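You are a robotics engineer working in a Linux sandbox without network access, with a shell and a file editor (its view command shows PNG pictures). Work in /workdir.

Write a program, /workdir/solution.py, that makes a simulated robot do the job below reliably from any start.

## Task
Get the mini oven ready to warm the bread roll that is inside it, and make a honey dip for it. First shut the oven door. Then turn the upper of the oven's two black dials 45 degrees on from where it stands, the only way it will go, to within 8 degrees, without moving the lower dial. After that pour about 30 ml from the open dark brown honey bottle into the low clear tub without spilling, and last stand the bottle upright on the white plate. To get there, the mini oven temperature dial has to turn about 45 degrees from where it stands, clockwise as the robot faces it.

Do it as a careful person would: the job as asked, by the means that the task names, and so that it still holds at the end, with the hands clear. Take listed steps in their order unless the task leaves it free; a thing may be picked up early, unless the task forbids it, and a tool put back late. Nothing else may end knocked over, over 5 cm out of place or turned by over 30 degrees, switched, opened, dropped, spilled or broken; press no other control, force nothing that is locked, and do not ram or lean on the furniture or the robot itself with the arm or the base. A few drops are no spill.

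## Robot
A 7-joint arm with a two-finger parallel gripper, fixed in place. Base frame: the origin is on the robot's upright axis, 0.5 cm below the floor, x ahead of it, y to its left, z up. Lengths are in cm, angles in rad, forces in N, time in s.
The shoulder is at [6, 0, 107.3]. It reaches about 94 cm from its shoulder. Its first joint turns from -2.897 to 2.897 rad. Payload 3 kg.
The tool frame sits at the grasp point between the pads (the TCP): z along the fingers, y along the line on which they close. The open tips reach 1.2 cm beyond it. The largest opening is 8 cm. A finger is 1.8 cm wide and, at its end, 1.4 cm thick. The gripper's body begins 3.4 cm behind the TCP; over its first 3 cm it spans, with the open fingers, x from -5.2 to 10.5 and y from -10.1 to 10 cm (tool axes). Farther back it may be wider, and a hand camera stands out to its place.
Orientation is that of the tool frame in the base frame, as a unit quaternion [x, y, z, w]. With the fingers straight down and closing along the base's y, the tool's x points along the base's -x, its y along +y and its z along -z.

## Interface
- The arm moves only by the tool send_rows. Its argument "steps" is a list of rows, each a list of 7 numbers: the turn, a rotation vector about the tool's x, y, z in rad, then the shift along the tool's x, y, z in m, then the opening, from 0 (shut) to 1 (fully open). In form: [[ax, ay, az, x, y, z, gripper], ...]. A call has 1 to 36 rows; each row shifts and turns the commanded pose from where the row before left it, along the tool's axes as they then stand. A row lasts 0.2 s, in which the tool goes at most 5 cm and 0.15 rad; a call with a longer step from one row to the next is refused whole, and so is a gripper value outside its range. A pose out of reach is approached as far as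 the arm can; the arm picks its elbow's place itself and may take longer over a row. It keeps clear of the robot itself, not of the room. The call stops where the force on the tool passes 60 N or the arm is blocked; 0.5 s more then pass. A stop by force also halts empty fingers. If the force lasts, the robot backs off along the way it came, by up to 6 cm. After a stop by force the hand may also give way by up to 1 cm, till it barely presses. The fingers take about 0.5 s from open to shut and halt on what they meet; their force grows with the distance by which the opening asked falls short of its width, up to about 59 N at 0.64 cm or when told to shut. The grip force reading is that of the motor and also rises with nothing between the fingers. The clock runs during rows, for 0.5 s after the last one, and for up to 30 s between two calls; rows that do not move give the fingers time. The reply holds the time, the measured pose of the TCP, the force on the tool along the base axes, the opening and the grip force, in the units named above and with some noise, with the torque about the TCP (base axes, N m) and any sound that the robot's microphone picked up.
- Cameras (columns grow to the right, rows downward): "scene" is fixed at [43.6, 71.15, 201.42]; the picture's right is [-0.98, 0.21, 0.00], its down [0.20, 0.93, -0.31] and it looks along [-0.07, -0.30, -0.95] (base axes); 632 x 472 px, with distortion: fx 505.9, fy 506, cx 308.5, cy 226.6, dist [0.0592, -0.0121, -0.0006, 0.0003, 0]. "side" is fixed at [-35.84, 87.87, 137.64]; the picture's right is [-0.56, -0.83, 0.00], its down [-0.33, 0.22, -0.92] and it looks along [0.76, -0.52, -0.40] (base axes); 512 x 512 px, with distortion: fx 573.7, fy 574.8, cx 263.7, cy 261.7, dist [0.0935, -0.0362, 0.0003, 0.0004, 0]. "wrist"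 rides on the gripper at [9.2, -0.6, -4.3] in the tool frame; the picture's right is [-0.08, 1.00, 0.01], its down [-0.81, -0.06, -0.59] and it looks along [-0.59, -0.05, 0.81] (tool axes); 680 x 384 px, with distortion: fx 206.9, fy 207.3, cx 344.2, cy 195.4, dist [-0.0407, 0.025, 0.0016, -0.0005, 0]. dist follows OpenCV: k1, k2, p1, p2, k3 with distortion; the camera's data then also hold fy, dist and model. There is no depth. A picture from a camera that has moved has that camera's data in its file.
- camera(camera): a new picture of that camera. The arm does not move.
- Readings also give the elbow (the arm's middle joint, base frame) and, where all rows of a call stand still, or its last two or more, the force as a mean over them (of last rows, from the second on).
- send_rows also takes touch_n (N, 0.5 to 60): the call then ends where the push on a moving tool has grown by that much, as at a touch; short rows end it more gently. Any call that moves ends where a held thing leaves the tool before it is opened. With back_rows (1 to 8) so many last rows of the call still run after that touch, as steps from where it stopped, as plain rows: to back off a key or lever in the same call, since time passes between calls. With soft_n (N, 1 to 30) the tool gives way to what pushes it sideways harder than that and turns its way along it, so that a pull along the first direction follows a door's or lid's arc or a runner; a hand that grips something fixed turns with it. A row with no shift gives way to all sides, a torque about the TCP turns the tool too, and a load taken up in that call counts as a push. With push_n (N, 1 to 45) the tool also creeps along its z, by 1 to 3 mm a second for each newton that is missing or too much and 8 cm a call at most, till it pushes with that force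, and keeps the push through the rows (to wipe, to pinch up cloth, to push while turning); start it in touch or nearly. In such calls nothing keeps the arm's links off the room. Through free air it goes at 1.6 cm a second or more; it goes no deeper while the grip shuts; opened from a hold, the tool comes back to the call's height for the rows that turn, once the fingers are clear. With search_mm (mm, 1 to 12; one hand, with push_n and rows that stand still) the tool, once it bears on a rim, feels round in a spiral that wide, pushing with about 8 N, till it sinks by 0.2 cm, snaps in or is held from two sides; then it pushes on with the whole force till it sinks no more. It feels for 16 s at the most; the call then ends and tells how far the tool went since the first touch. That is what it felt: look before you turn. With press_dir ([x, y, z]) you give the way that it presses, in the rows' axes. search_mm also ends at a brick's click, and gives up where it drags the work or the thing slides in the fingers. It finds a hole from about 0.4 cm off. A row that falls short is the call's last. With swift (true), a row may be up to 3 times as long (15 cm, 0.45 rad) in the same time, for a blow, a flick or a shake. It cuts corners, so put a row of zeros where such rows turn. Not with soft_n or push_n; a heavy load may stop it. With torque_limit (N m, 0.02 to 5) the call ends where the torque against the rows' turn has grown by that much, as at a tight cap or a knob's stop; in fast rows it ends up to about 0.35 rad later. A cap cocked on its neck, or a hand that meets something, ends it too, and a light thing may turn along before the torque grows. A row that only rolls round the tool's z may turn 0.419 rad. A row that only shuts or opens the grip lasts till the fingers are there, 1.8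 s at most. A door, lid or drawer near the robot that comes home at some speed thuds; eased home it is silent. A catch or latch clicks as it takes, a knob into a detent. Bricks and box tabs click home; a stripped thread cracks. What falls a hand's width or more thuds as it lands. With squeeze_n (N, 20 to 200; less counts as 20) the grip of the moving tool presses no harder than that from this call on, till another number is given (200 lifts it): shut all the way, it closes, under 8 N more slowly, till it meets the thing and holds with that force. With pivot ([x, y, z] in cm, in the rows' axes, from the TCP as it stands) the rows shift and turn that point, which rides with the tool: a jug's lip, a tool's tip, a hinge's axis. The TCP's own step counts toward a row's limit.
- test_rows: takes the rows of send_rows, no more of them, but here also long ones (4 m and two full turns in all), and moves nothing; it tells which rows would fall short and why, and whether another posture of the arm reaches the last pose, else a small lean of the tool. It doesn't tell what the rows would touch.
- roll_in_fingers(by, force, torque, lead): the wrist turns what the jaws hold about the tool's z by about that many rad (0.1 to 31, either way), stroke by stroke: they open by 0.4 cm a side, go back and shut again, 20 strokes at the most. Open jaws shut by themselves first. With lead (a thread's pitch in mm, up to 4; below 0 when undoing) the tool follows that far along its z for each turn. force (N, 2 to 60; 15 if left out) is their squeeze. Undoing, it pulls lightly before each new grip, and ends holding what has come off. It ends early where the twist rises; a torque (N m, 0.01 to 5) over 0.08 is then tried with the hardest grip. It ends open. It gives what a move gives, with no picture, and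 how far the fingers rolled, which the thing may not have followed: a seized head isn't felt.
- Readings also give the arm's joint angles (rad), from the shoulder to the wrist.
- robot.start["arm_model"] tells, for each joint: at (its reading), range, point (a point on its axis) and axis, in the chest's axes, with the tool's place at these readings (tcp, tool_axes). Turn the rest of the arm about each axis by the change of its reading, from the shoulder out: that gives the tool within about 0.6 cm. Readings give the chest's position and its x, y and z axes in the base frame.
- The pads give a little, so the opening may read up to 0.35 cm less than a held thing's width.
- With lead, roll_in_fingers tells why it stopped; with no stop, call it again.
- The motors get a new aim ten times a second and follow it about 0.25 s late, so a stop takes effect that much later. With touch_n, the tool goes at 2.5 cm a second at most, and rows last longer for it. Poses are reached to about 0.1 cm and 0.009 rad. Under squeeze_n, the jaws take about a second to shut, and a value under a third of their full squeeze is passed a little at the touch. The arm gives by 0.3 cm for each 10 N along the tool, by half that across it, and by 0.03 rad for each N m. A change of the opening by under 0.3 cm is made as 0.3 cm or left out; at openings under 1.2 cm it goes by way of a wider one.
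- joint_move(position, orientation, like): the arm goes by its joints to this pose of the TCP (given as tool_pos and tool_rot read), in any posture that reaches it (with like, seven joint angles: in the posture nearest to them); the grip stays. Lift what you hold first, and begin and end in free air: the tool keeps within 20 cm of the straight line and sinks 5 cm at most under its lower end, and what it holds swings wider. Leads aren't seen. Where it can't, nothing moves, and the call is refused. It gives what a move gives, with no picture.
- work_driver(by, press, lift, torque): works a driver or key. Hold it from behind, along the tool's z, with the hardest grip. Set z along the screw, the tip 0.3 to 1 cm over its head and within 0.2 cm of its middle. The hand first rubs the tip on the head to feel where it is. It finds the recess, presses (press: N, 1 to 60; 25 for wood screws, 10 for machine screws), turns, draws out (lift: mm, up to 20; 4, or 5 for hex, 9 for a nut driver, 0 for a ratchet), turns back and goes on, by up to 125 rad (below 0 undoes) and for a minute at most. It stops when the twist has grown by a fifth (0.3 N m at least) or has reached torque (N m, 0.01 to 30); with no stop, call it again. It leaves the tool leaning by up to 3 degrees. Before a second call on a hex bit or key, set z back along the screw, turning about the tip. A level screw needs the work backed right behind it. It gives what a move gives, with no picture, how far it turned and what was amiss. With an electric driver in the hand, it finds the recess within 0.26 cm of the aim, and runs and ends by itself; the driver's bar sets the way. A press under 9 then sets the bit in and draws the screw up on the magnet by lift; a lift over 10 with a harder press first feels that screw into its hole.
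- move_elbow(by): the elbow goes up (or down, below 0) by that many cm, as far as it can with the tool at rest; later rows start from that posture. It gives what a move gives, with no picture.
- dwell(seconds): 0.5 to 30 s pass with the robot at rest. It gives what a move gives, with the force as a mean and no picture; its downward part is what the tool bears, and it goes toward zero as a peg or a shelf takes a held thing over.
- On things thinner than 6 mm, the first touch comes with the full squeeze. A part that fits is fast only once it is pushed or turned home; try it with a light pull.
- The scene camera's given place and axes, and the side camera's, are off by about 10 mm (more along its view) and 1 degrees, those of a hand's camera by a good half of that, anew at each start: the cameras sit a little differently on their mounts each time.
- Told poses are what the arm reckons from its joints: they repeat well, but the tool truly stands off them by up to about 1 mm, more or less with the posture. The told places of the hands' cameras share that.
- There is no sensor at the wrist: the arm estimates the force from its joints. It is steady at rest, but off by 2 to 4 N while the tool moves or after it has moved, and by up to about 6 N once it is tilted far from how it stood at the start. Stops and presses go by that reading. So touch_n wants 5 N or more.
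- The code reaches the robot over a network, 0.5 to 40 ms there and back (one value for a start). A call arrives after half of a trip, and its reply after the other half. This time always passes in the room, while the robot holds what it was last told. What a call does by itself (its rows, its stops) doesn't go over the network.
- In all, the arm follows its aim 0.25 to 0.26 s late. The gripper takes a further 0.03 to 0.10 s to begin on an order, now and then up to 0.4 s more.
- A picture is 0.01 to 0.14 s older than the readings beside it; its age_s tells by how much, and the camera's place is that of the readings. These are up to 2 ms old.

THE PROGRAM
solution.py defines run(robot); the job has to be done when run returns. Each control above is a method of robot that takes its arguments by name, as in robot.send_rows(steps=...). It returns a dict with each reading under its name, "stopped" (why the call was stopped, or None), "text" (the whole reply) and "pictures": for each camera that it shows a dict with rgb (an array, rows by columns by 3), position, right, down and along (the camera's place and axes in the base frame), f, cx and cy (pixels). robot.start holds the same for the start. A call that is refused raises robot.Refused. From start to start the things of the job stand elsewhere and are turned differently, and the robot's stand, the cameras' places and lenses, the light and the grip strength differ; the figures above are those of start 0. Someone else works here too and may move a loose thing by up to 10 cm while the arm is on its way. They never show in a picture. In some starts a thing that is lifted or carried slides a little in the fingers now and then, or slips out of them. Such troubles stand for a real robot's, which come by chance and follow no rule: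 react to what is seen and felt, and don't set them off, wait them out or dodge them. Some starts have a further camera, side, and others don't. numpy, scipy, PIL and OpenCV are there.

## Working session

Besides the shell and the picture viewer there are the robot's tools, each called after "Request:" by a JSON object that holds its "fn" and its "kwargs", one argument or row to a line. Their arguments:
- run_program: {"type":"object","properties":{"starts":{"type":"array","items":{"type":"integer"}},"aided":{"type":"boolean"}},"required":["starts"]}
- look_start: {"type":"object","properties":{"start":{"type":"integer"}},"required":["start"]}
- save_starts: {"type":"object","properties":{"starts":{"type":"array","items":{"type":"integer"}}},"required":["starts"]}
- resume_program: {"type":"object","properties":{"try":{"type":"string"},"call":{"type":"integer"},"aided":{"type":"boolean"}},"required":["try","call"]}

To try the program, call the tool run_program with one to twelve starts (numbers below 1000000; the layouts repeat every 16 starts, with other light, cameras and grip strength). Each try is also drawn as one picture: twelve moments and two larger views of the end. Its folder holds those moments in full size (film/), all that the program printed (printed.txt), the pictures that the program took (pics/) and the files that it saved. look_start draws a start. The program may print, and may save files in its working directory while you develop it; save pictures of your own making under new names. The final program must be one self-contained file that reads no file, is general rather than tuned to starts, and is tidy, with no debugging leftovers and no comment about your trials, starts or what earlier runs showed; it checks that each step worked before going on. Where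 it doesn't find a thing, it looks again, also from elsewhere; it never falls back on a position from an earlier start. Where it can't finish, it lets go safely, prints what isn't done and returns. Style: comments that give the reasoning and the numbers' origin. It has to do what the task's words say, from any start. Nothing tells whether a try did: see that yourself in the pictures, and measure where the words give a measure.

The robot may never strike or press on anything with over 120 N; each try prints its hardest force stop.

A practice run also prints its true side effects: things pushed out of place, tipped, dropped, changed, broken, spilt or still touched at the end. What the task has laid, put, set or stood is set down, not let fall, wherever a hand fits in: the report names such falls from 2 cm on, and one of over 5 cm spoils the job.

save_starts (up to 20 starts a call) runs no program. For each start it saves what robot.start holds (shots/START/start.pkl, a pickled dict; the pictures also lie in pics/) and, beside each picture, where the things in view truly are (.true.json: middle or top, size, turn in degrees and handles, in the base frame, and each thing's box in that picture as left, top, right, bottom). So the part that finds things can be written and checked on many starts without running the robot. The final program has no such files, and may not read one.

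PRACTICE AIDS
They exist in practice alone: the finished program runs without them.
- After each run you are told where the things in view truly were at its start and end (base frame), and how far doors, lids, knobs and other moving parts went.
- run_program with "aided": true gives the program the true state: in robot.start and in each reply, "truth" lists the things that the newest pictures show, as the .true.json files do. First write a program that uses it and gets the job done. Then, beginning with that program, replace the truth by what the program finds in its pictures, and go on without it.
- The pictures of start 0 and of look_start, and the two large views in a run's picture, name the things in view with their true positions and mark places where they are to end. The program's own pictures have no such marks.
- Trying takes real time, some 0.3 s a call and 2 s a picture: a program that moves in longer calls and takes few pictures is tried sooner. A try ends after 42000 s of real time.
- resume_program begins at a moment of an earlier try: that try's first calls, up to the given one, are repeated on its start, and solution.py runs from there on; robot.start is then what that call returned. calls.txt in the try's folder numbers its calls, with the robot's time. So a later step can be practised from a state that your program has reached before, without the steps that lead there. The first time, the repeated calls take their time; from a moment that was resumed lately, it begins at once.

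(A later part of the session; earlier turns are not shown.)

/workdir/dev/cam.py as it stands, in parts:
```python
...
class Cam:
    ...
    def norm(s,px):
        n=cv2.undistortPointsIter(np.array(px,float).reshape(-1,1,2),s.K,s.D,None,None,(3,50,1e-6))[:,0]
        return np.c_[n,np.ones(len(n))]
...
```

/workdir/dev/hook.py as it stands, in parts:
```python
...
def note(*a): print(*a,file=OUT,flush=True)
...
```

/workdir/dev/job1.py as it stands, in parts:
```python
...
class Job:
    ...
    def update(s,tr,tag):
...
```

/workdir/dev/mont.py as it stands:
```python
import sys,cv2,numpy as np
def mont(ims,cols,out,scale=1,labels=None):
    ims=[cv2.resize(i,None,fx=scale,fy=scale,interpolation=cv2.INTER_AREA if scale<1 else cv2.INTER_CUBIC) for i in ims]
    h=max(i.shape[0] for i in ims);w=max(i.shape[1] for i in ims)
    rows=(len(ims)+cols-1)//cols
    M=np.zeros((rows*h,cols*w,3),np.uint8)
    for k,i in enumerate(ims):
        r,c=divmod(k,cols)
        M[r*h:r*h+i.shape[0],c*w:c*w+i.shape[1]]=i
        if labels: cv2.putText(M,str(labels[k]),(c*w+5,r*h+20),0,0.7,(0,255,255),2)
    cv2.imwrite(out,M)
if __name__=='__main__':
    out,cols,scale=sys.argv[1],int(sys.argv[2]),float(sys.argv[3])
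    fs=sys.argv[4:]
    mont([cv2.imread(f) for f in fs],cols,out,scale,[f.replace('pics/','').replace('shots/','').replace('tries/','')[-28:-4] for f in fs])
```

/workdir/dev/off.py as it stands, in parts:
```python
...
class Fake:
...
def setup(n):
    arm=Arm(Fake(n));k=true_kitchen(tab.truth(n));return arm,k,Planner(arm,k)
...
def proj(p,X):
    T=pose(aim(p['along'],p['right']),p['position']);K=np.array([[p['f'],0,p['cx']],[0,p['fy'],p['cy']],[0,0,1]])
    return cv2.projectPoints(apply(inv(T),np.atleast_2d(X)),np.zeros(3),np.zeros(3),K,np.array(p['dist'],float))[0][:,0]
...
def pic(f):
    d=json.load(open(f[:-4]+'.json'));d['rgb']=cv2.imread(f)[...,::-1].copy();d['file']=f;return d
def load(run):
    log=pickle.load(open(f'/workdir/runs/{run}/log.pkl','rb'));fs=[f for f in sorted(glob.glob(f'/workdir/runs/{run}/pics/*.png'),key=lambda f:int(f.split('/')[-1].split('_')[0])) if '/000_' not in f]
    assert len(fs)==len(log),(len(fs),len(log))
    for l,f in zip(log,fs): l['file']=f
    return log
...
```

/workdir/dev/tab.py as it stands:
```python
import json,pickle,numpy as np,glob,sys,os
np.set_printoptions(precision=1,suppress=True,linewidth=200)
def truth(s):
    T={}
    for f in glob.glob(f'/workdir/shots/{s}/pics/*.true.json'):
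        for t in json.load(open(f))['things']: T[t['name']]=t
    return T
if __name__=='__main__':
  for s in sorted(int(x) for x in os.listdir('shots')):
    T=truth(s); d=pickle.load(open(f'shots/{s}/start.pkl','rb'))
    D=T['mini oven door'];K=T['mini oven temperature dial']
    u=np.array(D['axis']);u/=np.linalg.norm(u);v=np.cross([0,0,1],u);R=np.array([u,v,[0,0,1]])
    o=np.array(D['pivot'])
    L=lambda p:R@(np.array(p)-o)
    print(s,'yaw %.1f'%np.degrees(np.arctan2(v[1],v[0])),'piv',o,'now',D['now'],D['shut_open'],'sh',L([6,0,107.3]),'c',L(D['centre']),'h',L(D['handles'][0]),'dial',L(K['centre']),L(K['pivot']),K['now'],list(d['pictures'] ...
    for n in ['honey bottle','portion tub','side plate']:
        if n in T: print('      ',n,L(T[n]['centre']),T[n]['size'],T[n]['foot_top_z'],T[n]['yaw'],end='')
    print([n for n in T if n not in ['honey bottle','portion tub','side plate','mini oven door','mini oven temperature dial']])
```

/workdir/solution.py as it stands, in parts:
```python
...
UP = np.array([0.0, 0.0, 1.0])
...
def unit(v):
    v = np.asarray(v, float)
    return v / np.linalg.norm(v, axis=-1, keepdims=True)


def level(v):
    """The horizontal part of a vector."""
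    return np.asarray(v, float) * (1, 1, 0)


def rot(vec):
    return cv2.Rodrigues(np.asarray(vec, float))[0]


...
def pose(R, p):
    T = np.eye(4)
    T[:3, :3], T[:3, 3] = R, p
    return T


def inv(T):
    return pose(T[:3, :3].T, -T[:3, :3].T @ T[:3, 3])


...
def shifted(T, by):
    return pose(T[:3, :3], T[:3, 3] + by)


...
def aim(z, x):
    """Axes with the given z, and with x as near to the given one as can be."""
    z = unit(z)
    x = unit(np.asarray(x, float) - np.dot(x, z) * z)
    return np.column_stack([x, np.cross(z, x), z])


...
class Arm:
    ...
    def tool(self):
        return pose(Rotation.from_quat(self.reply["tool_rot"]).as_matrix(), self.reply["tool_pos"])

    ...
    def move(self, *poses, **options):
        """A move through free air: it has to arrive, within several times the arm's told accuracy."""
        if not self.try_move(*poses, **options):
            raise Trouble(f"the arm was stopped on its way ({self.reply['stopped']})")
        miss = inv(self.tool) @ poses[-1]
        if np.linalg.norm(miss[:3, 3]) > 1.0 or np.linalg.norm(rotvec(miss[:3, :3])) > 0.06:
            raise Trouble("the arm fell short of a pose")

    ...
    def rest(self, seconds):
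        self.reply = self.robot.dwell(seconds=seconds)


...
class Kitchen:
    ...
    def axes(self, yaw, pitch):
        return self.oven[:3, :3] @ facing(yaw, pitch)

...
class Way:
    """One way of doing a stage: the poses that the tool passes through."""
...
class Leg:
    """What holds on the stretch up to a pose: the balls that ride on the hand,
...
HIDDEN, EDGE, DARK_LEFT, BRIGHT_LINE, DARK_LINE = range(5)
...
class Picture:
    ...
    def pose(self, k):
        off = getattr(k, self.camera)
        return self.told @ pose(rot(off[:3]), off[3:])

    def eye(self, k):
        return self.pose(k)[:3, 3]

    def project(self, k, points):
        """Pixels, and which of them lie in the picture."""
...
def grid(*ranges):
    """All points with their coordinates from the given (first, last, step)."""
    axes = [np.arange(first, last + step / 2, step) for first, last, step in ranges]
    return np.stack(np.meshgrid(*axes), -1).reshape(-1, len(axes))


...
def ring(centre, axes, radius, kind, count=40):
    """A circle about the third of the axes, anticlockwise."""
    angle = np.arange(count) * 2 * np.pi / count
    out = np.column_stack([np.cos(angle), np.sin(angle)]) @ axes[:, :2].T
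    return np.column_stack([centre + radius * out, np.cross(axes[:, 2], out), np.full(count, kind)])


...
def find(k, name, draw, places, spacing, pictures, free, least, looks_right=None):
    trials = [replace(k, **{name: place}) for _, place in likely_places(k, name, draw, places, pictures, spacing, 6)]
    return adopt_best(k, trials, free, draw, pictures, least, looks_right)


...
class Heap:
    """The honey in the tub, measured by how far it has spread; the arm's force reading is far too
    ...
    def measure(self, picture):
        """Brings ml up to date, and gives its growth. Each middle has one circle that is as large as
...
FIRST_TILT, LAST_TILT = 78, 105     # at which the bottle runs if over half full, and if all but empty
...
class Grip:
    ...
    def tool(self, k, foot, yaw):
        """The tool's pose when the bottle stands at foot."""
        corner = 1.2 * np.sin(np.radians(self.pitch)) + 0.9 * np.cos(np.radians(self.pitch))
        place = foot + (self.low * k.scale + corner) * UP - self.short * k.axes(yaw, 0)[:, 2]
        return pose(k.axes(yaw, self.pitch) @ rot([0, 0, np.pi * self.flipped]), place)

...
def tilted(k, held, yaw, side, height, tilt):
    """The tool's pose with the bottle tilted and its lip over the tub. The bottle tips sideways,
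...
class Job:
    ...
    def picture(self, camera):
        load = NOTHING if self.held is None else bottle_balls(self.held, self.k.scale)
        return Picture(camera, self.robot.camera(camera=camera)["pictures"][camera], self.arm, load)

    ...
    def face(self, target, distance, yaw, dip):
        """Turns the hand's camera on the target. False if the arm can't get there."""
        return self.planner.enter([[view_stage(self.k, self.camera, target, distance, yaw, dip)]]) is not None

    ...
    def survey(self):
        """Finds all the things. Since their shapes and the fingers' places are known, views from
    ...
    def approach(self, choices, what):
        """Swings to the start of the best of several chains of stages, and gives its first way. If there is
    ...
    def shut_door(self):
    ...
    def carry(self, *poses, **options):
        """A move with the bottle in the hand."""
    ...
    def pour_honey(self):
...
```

```bash
cd /workdir; cp solution.py dev/final_018.py; cat > dev/lev2.py <<'E'
# lev2.py run:x,y,z ... : wrist view of tub after the pour (unaided runs), ticks every 0.5 cm on near (blue) and far (green) wall
exec(open('/workdir/dev/off.py').read())
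ims=[];names=[]
for a in sys.argv[1:]:
    run,c=a.split(':');n=int(run.split('start')[1]);arm,k,_=setup(n%16);c=np.array(eval(c));d=c-3*k.scale*UP-k.tub
    k.hinge=k.hinge+d;k.tub=k.tub+d;k.toaster=k.toaster+d;k.bottle=None
    fs=sorted(glob.glob(f'runs/{run}/pics/*_wrist.png'));calls=open(f'runs/{run}/calls.txt').read().splitlines();last=max(int(l.split()[0]) for l in calls if 'dwell' in l)
    f=[f for f in fs if int(f.split('/')[-1][:3])>last][1];p=Picture('wrist',pic(f),arm);p.arm_balls=(np.zeros((1,1,3)),np.zeros(1))
    rim=lambda k,p:ring(k.tub+5.9*k.scale*UP,np.eye(3),4.85*k.scale,BRIGHT_LINE)
    find(k,'tub',rim,k.tub+grid(*[(-2,2,.4)]*3),.4,[p],dict(tub=(1,1,1)),0)
    n=350;o=p.eye(k);X=k.tub+2.5*UP;R=aim(X-o,np.cross(X-o,UP));g=np.linspace(-8,8,n)
    im=cv2.remap(pic(f)['rgb'][...,::-1].copy(),p.project(k,X+g[None,:,None]*R[:,0]+g[:,None,None]*R[:,1])[0].astype(np.float32),None,cv2.INTER_CUBIC)
    d=unit(level(o-X))
    for h in (0,.5,1,1.5,2):
        for sgn in (1,-1):
            c=(k.tub+(h*UP+sgn*d*(3.72+h*.165))*k.scale-o)@R;x,y=(c[:2]/c[2]*np.linalg.norm(X-o)+8)/16*(n-1);x+=sgn*10
            cv2.line(im,(int(x)-(9 if h%1==0 else 4),int(y)),(int(x)+(9 if h%1==0 else 4),int(y)),(255,0,0) if sgn>0 else (0,160,0))
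    ims.append(im);names.append(run)
mont(ims,min(4,len(ims)),'viz/b.png',1,names)
E
python3 dev/lev2.py 018_start212:47.1,30.1,90 018_start213:47.4,30.8,88.7 018_start214:46.4,43.4,86.7 018_start215:37.6,14.1,93.2 018_start216:52.5,40.5,88.5 018_start217:56,25.2,90.4 018_start218:47.1,34.2,89.2 018_start219:51.1,29.8,87.5 018_start220:49.5,28.8,89.5 018_start221:54,31.4,92.3 018_start222:52.2,39.4,89.1 018_start223:34.5,24.9,88.9
```

```text
(no output)
```

View /workdir/viz/b.png

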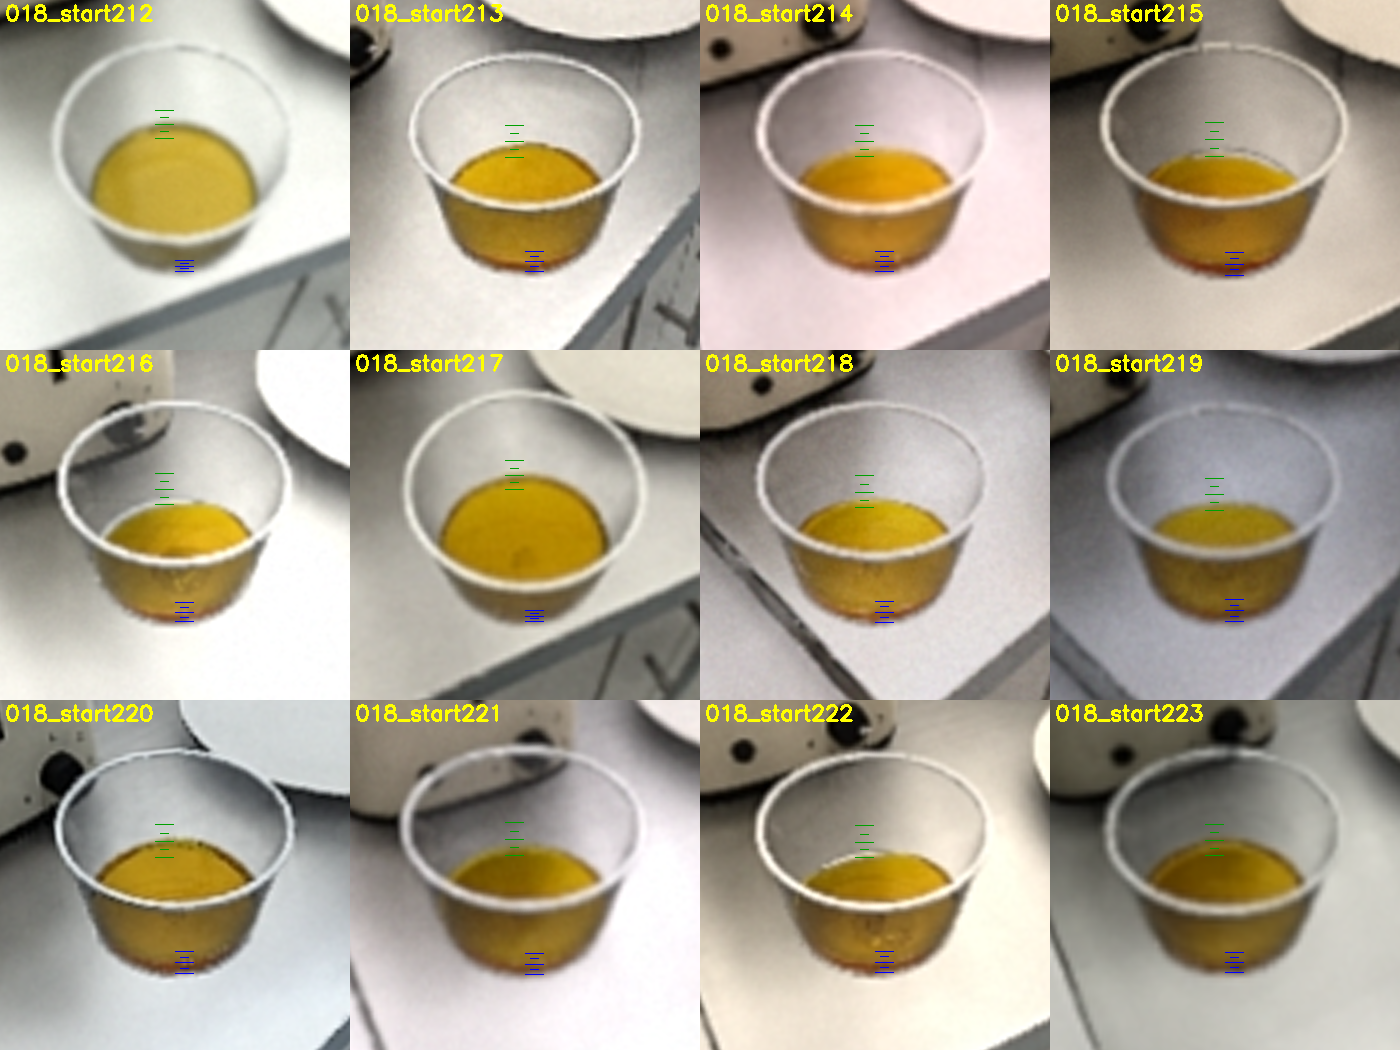

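View /workdir/runs/018_start215/film.png

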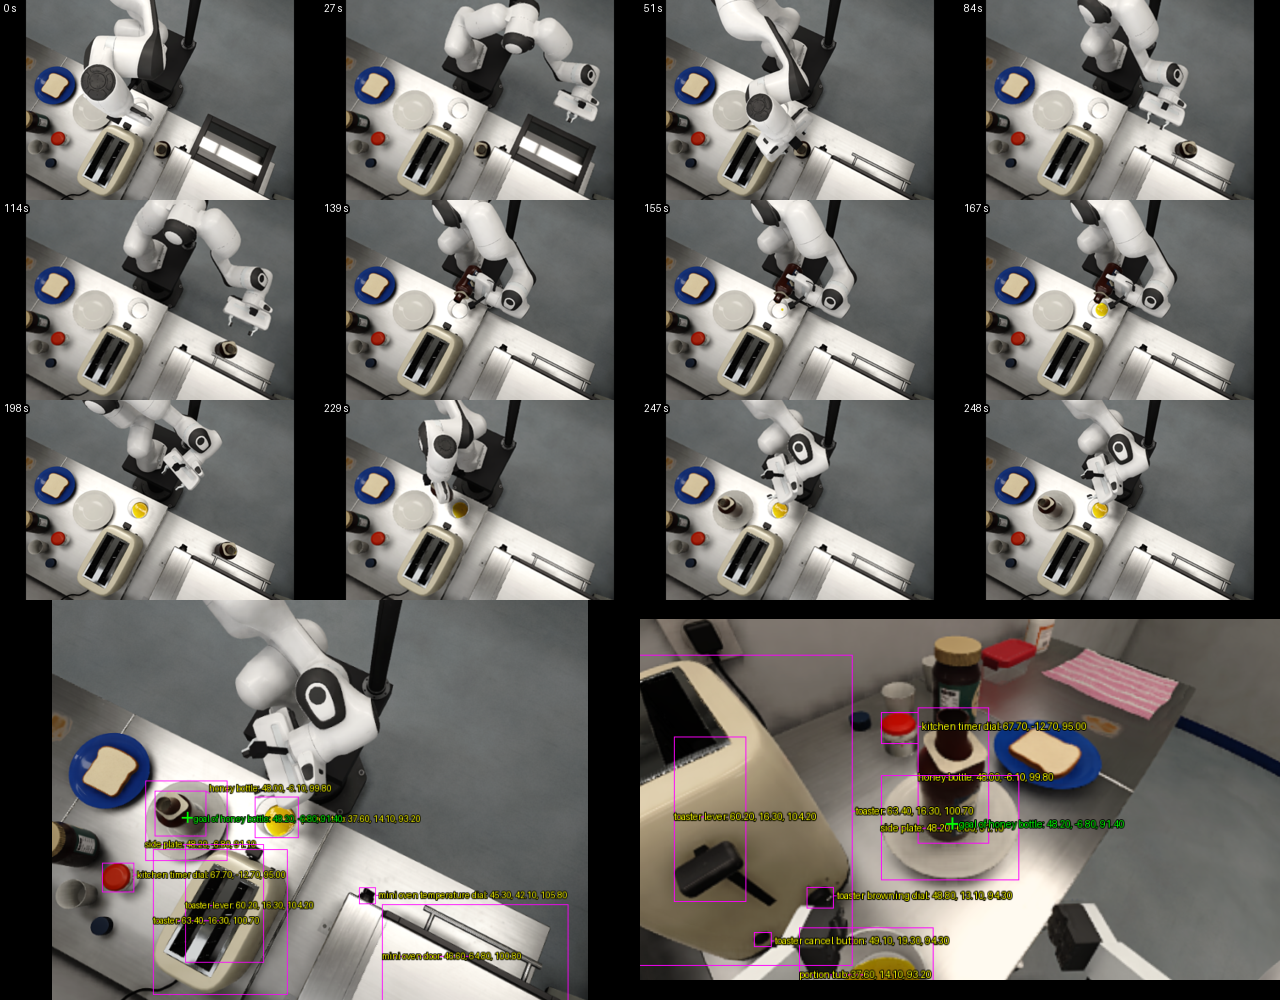

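```bash
cd /workdir && cat dev/mkres.py; tail -4 runs/018_start212/calls.txt; grep -c dwell runs/018_*/calls.txt; sed -n 1,200p runs/018_start212/calls.txt | awk '/dwell/{a=NR} {l[NR]=$0} END{for(i=a-22;i<=a+3;i++)print l[i]}' | cut -c1-60 | xargs
```

```text
# mkres.py run logindex expfile : builds solution.py for resume_program with state embedded
exec(open('/workdir/dev/off.py').read())
import base64,zlib
run,idx,exp=sys.argv[1],int(sys.argv[2]),sys.argv[3]
l=pickle.load(open(f'runs/{run}/log.pkl','rb'))[idx];n=int(run.split('start')[1])
st=pickle.load(open(f'runs/{run}/start.pkl','rb')) if os.path.exists(f'runs/{run}/start.pkl') else Fake(n).start
for p in st['pictures'].values(): p.pop('rgb',None)
blob=base64.b64encode(zlib.compress(json.dumps((st,l),default=lambda a:a.tolist()).encode())).decode()
src=''.join(open(f).read() for f in sorted(glob.glob('src/*.py')))+open('dev/hook.py').read()
src+=f'''
import base64,zlib,json
def resumed(robot):
    st,l=json.loads(zlib.decompress(base64.b64decode("{blob}")))
    now=dict(robot.start);robot.start.update(st);s=Job(robot);s.arm.reply=now
    vars(s.k).update({{a:np.array(b) if isinstance(b,list) else b for a,b in l['k'].items()}});s.held=None if l['held'] is None else np.array(l['held'])
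    s.arm.opening=0 if s.held is not None else 1
    return s
'''+open(exp).read()+'''
def base_run(robot): experiment(resumed(robot))
'''
open('solution.py','w').write(src);print(l['tag'])
165 261.3 s camera
166 261.3 s camera
167 261.5 s camera
168 261.5 s camera
runs/018_start212/calls.txt:16
runs/018_start213/calls.txt:16
runs/018_start214/calls.txt:14
runs/018_start215/calls.txt:14
runs/018_start216/calls.txt:15
runs/018_start217/calls.txt:17
runs/018_start218/calls.txt:15
runs/018_start219/calls.txt:14
runs/018_start220/calls.txt:17
runs/018_start221/calls.txt:14
runs/018_start222/calls.txt:16
runs/018_start223/calls.txt:15
107 173.5 s camera 108 174.6 s dwell 109 174.6 s camera 110 175.5 s send_rows 111 176.4 s send_rows 112 178.4 s dwell 113 178.4 s camera 114 179.4 s dwell 115 179.5 s camera 116 180.5 s dwell 117 180.5 s camera 118 181.5 s dwell 119 181.5 s camera 120 182.5 s send_rows 121 183.4 s send_rows 122 185.4 s dwell 123 185.4 s camera 124 186.3 s send_rows 125 187.2 s send_rows 126 189.2 s dwell 127 189.2 s camera 128 190.2 s send_rows 129 191.2 s dwell 130 191.2 s camera 131 197.1 s send_rows 132 200.5 s send_rows
```

```bash
cd /workdir && cat > dev/mklev.py <<'E'
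# mklev.py run:x,y,z ... : builds a solution.py for resume_program at a try's end, which takes level views of the tub
exec(open('/workdir/dev/off.py').read())
import base64,zlib
D=[]
for a in sys.argv[1:]:
    run,c=a.split(':');n=int(run.split('start')[1]);arm,k,_=setup(n%16);c=np.array(eval(c));d=c-3*k.scale*UP-k.tub
    k.hinge=k.hinge+d;k.tub=k.tub+d;k.toaster=k.toaster+d;k.plate=k.plate+d;k.bottle=k.plate+.5*UP;k.door=0;k.toaster_size=np.array([1.13,1.08,1.08])
    st=Fake(n%16).start
    for p in st['pictures'].values(): p.pop('rgb',None)
    D.append((json.load(open(f'runs/{run}/pics/000_wrist.json'))['f'],st,vars(k)))
blob=base64.b64encode(zlib.compress(json.dumps(D,default=lambda a:a.tolist()).encode())).decode()
LOW='''
def low_stage(k,camera,yaws):
    ways=[]
    for yaw,dip,roll,dist in itertools.product(yaws,(2,6,10,15),(0,-45,-90,-135,45,90,135,180),(15,18,22)):
        z=k.axes(yaw,dip)[:,2];C=pose(aim(z,np.cross(z,UP))@rot([0,0,np.radians(roll)]),k.tub+0.8*UP-dist*z)
        T=C@inv(camera);ways.append(Way([shifted(T,14*UP),T,shifted(T,14*UP)],0.15*dip+0.15*dist,(yaw,dip,roll,dist)))
    return ways,[Leg()]*3
'''
src=''.join(open(f).read() for f in sorted(glob.glob('src/*.py')))+LOW+f'''
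import base64,zlib,json
def run(robot):
    f=robot.camera(camera="wrist")["pictures"]["wrist"]["f"]
    _,st,k=min(json.loads(zlib.decompress(base64.b64decode("{blob}"))),key=lambda d:abs(d[0]-f))
    robot.start.update(st);s=Job(robot);s.arm.rest(0.5)
    vars(s.k).update({{a:np.array(b) if isinstance(b,list) else b for a,b in k.items()}})
    w=s.approach([[low_stage(s.k,s.camera,(-75,-60,-40,-20,0,25))]],'tub');print(w.detail)
    s.arm.move(w.poses[1],step=1.5);s.arm.rest(0.5);s.picture('wrist')
'''
open('solution.py','w').write(src);print([d[0] for d in D])
E
echo 018_start212:47.1,30.1,90 018_start216:52.5,40.5,88.5 018_start217:56,25.2,90.4 018_start220:49.5,28.8,89.5 018_start218:47.1,34.2,89.2 > /tmp/args; python3 dev/mklev.py $(cat /tmp/args)
```

```text
[205.3, 229.4, 164.8, 182.2, 209.4]
```

Request:
{"fn": "resume_program", "kwargs": {
  "try": "018_start220",
  "call": 172
}}

```text
start 220: the program ran to its end; ended at 285 s after 6 calls; force stops 0; side effects: none; picture: runs/019_start220/film.png
truly, at the start (base frame, cm): mini oven door middle [12.9, 63.3, 86.9], turned to 88.0 degrees (shut 0.0, open 88.0); mini oven temperature dial middle [35.5, 53.9, 103.6], turned to -0.0 degrees (shut 0.0, open 270.0); honey bottle middle [41.1, 47.9, 93.2], turned 111.0 degrees; portion tub middle [49.5, 28.8, 89.5], turned -105.0 degrees; side plate middle [65.8, 17.9, 87.4], turned -145.0 degrees; mini oven timer dial middle [35.5, 53.9, 93.7], turned to -0.0 degrees (shut 0.0, open 270.0)
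truly, at the end (base frame, cm): mini oven door middle [22.0, 71.4, 98.7], turned to -0.0 degrees (shut 0.0, open 88.0); mini oven temperature dial middle [35.5, 53.9, 103.6], turned to 45.5 degrees (shut 0.0, open 270.0); honey bottle middle [65.8, 18.0, 95.9], turned 48.0 degrees; portion tub middle [49.5, 28.8, 89.5], turned -105.0 degrees; side plate middle [65.8, 17.9, 87.4], turned -145.0 degrees; toaster browning dial middle [56.0, 34.5, 90.1], turned to 100.0 degrees (shut 0.0, open 250.0); toaster cancel button middle [52.3, 39.1, 90.1], slid to -0.0 (shut 0.0, open 0.2); toaster lever middle [62.8, 44.5, 98.5], slid to -0.0 (shut 0.0, open 7.3); toaster middle [65.3, 46.7, 95.5], turned -48.0 degrees; mini oven timer dial middle [35.5, 53.9, 93.7], turned to -0.0 degrees (shut 0.0, open 270.0); kitchen timer dial middle [84.8, 27.1, 91.5], turned to 0.0 degrees (shut 0.0, open 355.0); kitchen timer middle [84.8, 27.1, 88.3], turned -84.0 degrees; slice of bread middle [82.9, 0.9, 87.7]; side plate middle [82.9, 0.8, 87.4], turned 132.0 degrees; left base unit door middle [46.5, 23.2, 48.5], turned to 0.0 degrees (shut 0.0, open 108.0)
truly, parts that move: mini oven door turns from 0 (shut) to 88 (open) degrees: 88 at the start, -0 to 88 on the way, -0 at the end; mini oven temperature dial turns from 0 (shut) to 270 (open) degrees: -0 at the start, -0 to 45.5 on the way, 45.5 at the end; mini oven timer dial turns from 0 (shut) to 270 (open) degrees: -0 at the start, -0 to -0 on the way, -0 at the end; toaster browning dial turns from 0 (shut) to 250 (open) degrees: 100 at the start, 100 to 100 on the way, 100 at the end; toaster cancel button slides from 0 (shut) to 2 (open) mm: -0 at the start, -0 to -0 on the way, -0 at the end; toaster lever slides from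 0 (shut) to 73 (open) mm: -0 at the start, -0 to -0 on the way, -0 at the end; kitchen timer dial turns from 0 (shut) to 355 (open) degrees: 0 at the start, 0 to 0 on the way, 0 at the end; left base unit door turns from 0 (shut) to 108 (open) degrees: 0 at the start, 0 to 0 on the way, 0 at the end
(25, 2, 180, 18)
```

```bash
cd /workdir; ls runs/019_start220/pics; python3 -c "
import cv2,glob
f=sorted(glob.glob('runs/019_start220/pics/*wrist.png'))[-1];im=cv2.imread(f);cv2.imwrite('viz/a.png',cv2.resize(im[::-1,::-1][60:260,200:480],None,fx=4,fy=4,interpolation=cv2.INTER_CUBIC))"
```

```text
201_scene.json
201_scene.png
202_wrist.json
202_wrist.png
207_wrist.json
207_wrist.png
```

View /workdir/viz/a.png

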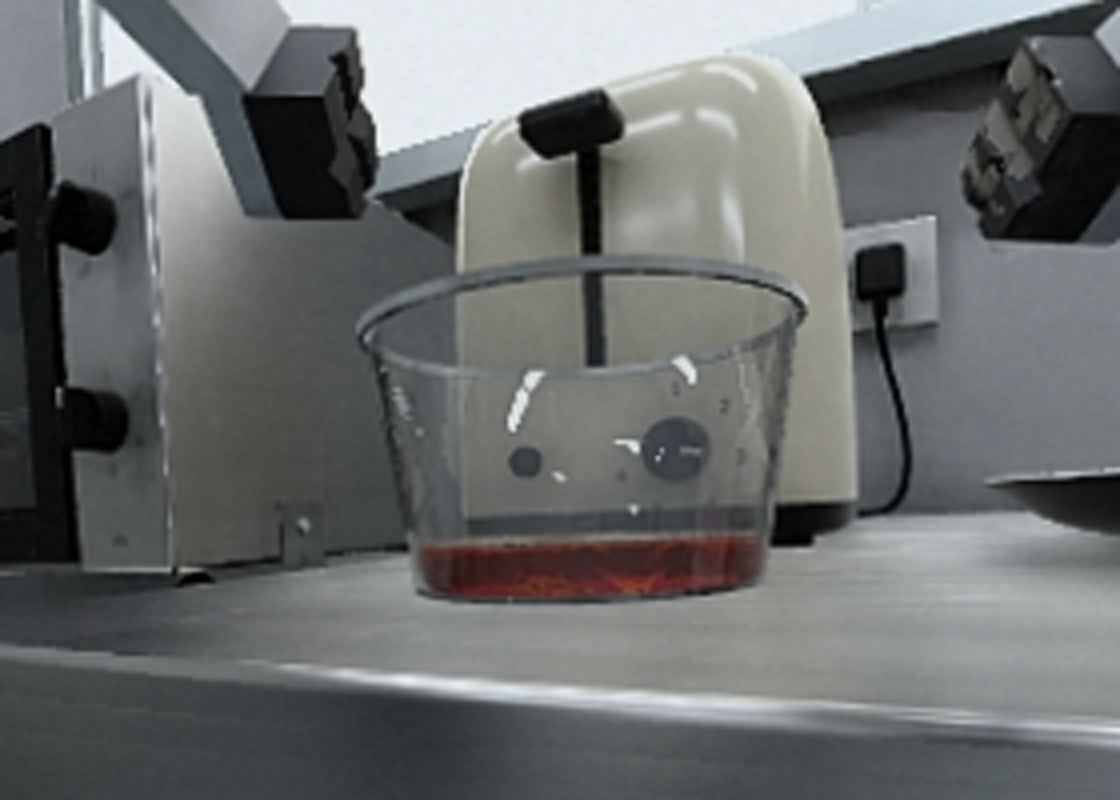

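```bash
cd /workdir && cp dev/final_018.py solution.py; cat > dev/dose2.py <<'E'
# dose2.py run:x,y,z .. : scene crops during dosing in unaided runs
exec(open('/workdir/dev/off.py').read())
ims=[];names=[];N=9
for a in sys.argv[1:]:
    run,c=a.split(':');c=np.array(eval(c))
    calls=[l.split() for l in open(f'runs/{run}/calls.txt') if l[0].isdigit()];idx=[i+1 for i,l in enumerate(calls) if l[3]=='dwell'][-N:]
    for i in idx:
        p=pic(f'runs/{run}/pics/{int(calls[i][0]):03d}_scene.png')
        if i==idx[0]:
            q=pic(f'runs/{run}/pics/{int(calls[idx[-1]][0]):03d}_scene.png');x,y=proj(p,c-2*UP)[0].astype(int);w=q['rgb'][y-30:y+30,x-30:x+30].astype(float);m=np.argwhere((w[...,1]>1.6*w[...,2]+20));y,x=(m.mean(0)+(y-30,x-30)).astype(int)
        ims.append(cv2.resize(p['rgb'][y-30:y+30,x-30:x+30,::-1],(170,170),interpolation=cv2.INTER_CUBIC));names.append(run[-3:]+' '+calls[i][1]+('*' if calls[i-2][3]=='send_rows' else ''))
mont(ims,N,'viz/a.png',1,names)
E
python3 dev/dose2.py 018_start220:49.5,28.8,89.5 018_start212:47.1,30.1,90 018_start217:56,25.2,90.4 018_start213:47.4,30.8,88.7 018_start223:34.5,24.9,88.9 018_start218:47.1,34.2,89.2 018_start216:52.5,40.5,88.5
```

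```text
Traceback (most recent call last):
  File "/workdir/dev/dose2.py", line 8, in <module>
    p=pic(f'runs/{run}/pics/{int(calls[i][0]):03d}_scene.png')
  File "<string>", line 23, in pic
FileNotFoundError: [Errno 2] No such file or directory: 'runs/018_start220/pics/111_scene.json'
```

View /workdir/viz/a.png

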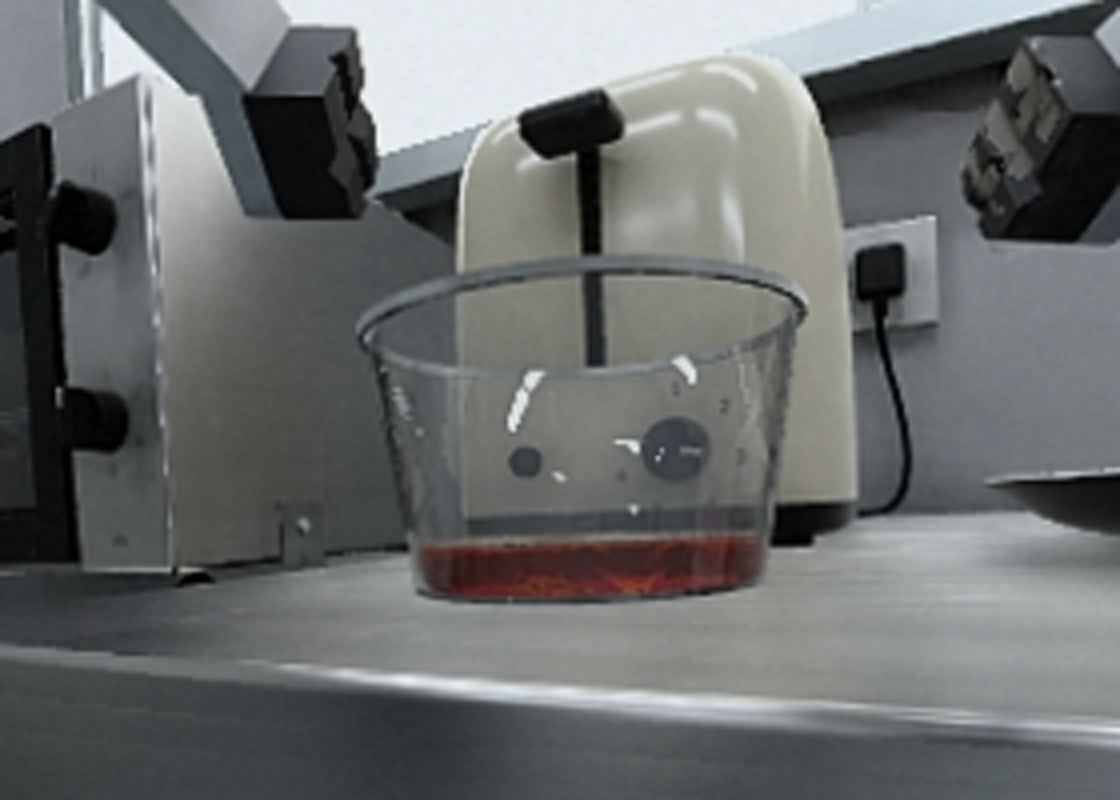

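```bash
cd /workdir && cat > dev/dose2.py <<'E'
# dose2.py run:x,y,z .. : scene crops during dosing in unaided runs
exec(open('/workdir/dev/off.py').read())
ims=[];names=[];N=9
for a in sys.argv[1:]:
    run,c=a.split(':');c=np.array(eval(c))
    calls=[l.split() for l in open(f'runs/{run}/calls.txt') if l[0].isdigit()];idx=[i+1 for i,l in enumerate(calls) if l[3]=='dwell'][-N:]
    fs=[f for f in sorted(glob.glob(f'runs/{run}/pics/*.png')) if '/000_' not in f];F=dict(zip([i for i,l in enumerate(calls) if l[3]=='camera'],fs))
    for i in idx:
        p=pic(F[i])
        if i==idx[0]:
            q=pic(F[idx[-1]]);x,y=proj(p,c-2*UP)[0].astype(int);w=q['rgb'][y-30:y+30,x-30:x+30].astype(float);m=np.argwhere((w[...,1]>1.6*w[...,2]+20));y,x=(m.mean(0)+(y-30,x-30)).astype(int)
        ims.append(cv2.resize(p['rgb'][y-30:y+30,x-30:x+30,::-1],(170,170),interpolation=cv2.INTER_CUBIC));names.append(run[-3:]+' '+calls[i][1]+('*' if calls[i-2][3]=='send_rows' else ''))
mont(ims,N,'viz/a.png',1,names)
E
python3 dev/dose2.py 018_start220:49.5,28.8,89.5 018_start212:47.1,30.1,90 018_start217:56,25.2,90.4 018_start213:47.4,30.8,88.7 018_start223:34.5,24.9,88.9 018_start218:47.1,34.2,89.2 018_start216:52.5,40.5,88.5
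```

```text
(no output)
```

View /workdir/viz/a.png

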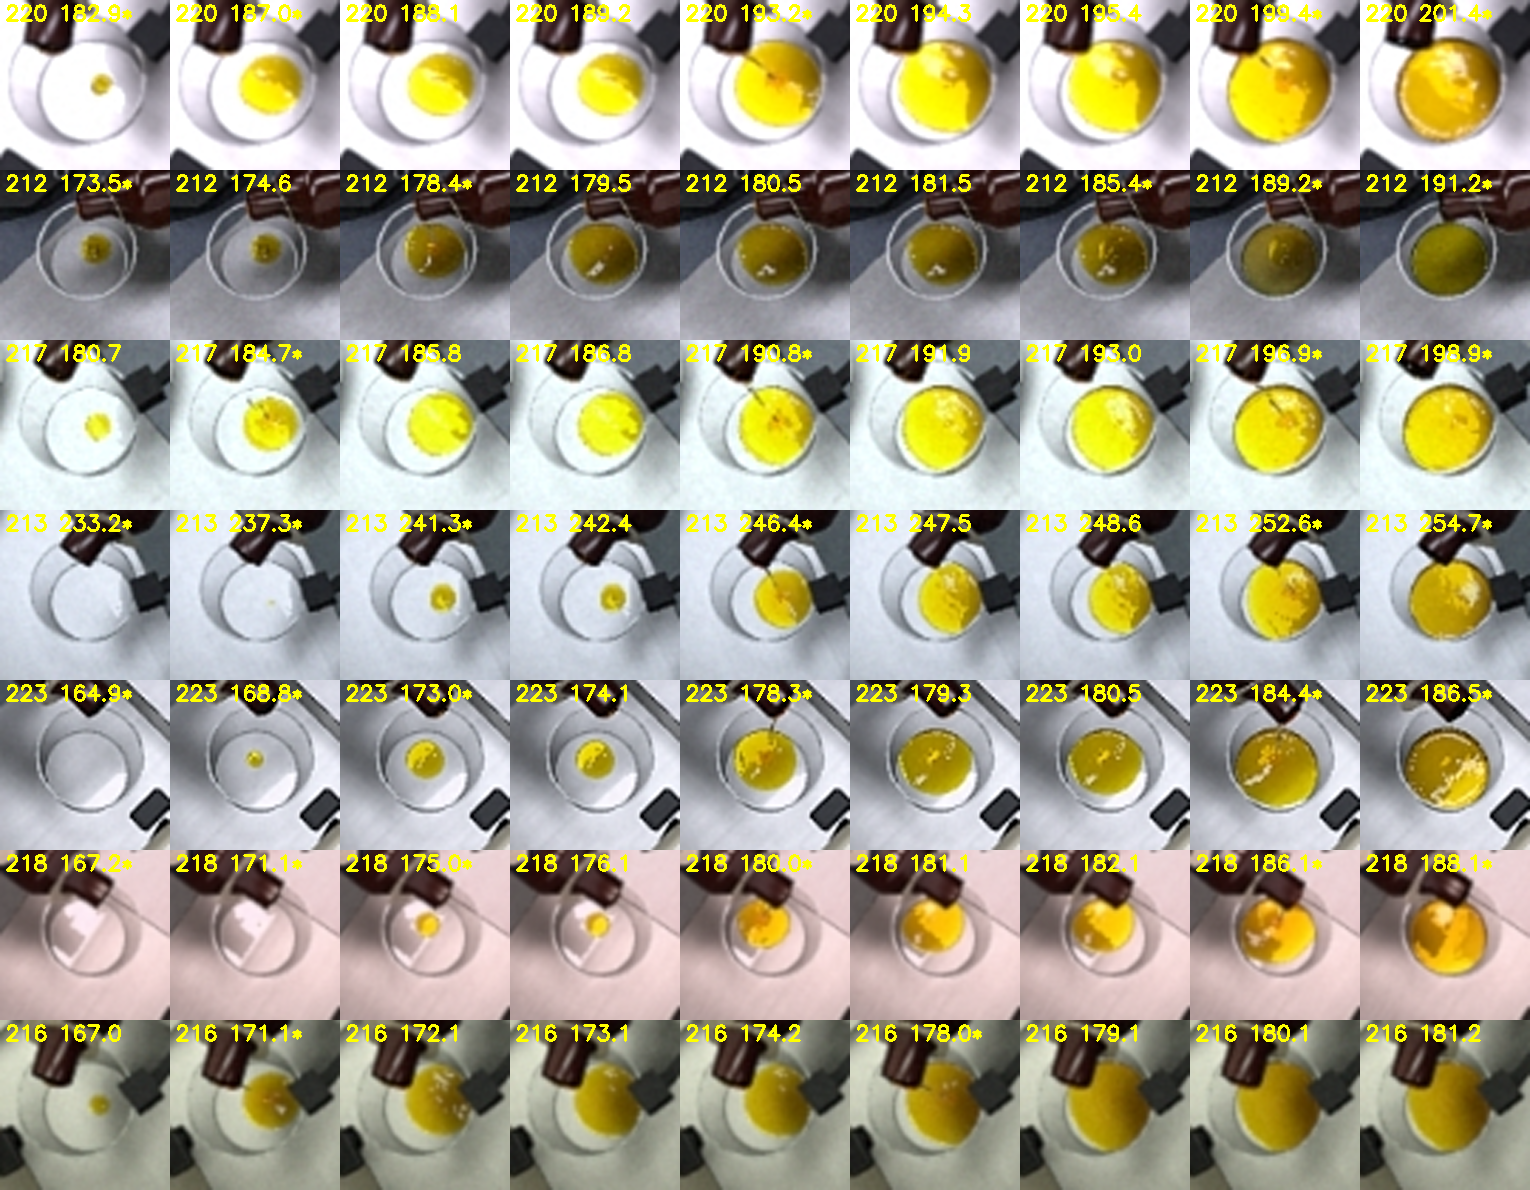

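```bash
cd /workdir
cat > dev/cal2.py <<'E'

import time
def low_stage(k,camera,yaws):
    ways=[]
    for yaw,dip,roll,dist in itertools.product(yaws,(1,5,10),(-90,-135,90,135,180),(15,18,22)):
        z=k.axes(yaw,dip)[:,2];C=pose(aim(z,np.cross(z,UP))@rot([0,0,np.radians(roll)]),k.tub+0.8*UP-dist*z)
        T=C@inv(camera);ways.append(Way([shifted(T,14*UP),T,shifted(T,14*UP)],0.25*dip+0.15*dist+0.03*abs(yaw-yaws[0]),(yaw,dip,roll,dist)))
    return ways,[Leg()]*3
def meas(h,p):
    r=_meas(h,p);J.log[-1]['k']=dict(vars(h.k));t=np.degrees(np.arccos((J.arm.tool@J.held)[2,2]));J.log[-1]['tag']='dose %.1f %.1f'%(t,h.ml);return r
Heap.measure=meas
def dose(self, way, heap):
    def tip(angle):
        self.carry(tilted(self.k, self.held, *way.detail, angle));return np.degrees(np.arccos((self.arm.tool@self.held)[2,2]))
    if self.phase:
        self.tilt+=2.5
        tip(self.tilt-14);self.arm.rest(0.5);t=tip(self.tilt);F=[self.arm.reply['force'][2]];M=[]
        for i in range(11):
            self.arm.rest(0.5);F.append(self.arm.reply['force'][2]);M.append(self.arm.reply['mean force'][2])
            if i in(0,1,2,4,10): self.tag='long%d'%self.phase;self.picture('scene');self.tag=''
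        note('long',self.phase,'%.1f'%t,F,M);tip(self.tilt-10);self.poured=30;return
    target=(14,18,20,22,24,26)[int(self.robot.start['pictures']['scene']['f']*10)%6]
    tilt=FIRST_TILT+3
    while heap.ml<target-2.5 and tilt<98:
        t=tip(tilt);seen=[heap.ml];t0=self.arm.reply['time'];self.tilt=tilt
        if heap.ml<0.05:
            self.arm.rest(0.5);seen*=4
        while heap.ml+2<target and (len(seen)<7 or heap.ml>seen[-4]+0.5):
            time.sleep(0.2);heap.measure(self.picture('scene'));seen.append(heap.ml)
        tip(tilt-10);after=[];t1=self.arm.reply['time']
        if heap.ml>4:
            for w in (0,.3,1.0):
                time.sleep(w);heap.measure(self.picture('scene'));after.append(heap.ml)
        note('nod',target,'%.1f %.1f T%.1f'%(tilt,t,t1-t0),np.round(seen,1),np.round(after,1))
        tilt+=np.clip((target-heap.ml)/10,0.5,1.5)
    self.poured=30
Job.dose=dose
def base_run(robot):
    s=Job(robot);s.survey();s.shut_door()
    for s.phase in range(3):
        s.poured=None;s.pour_honey();s.parked=s.k.bottle
        s.face(s.k.tub,22,-10,75);s.tag='top%d'%s.phase;s.picture('wrist');s.picture('scene');s.tag='low%d'%s.phase
        for yaws in ((0,15,-15,30,-30),(-55,-70,-40),(55,70,40))[:1 if s.phase else 3]:
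            try: w=s.approach([[low_stage(s.k,s.camera,yaws)]],'tub')
            except Trouble: continue
            s.arm.move(w.poses[1],step=2);s.picture('wrist');s.arm.move(w.poses[2])
        s.tag='';pickle.dump(s.log,open('log.pkl','wb'))
E
cat src/*.py dev/hook.py dev/cal2.py > solution.py; python3 -c "import solution"
```

```text
(no output)
```

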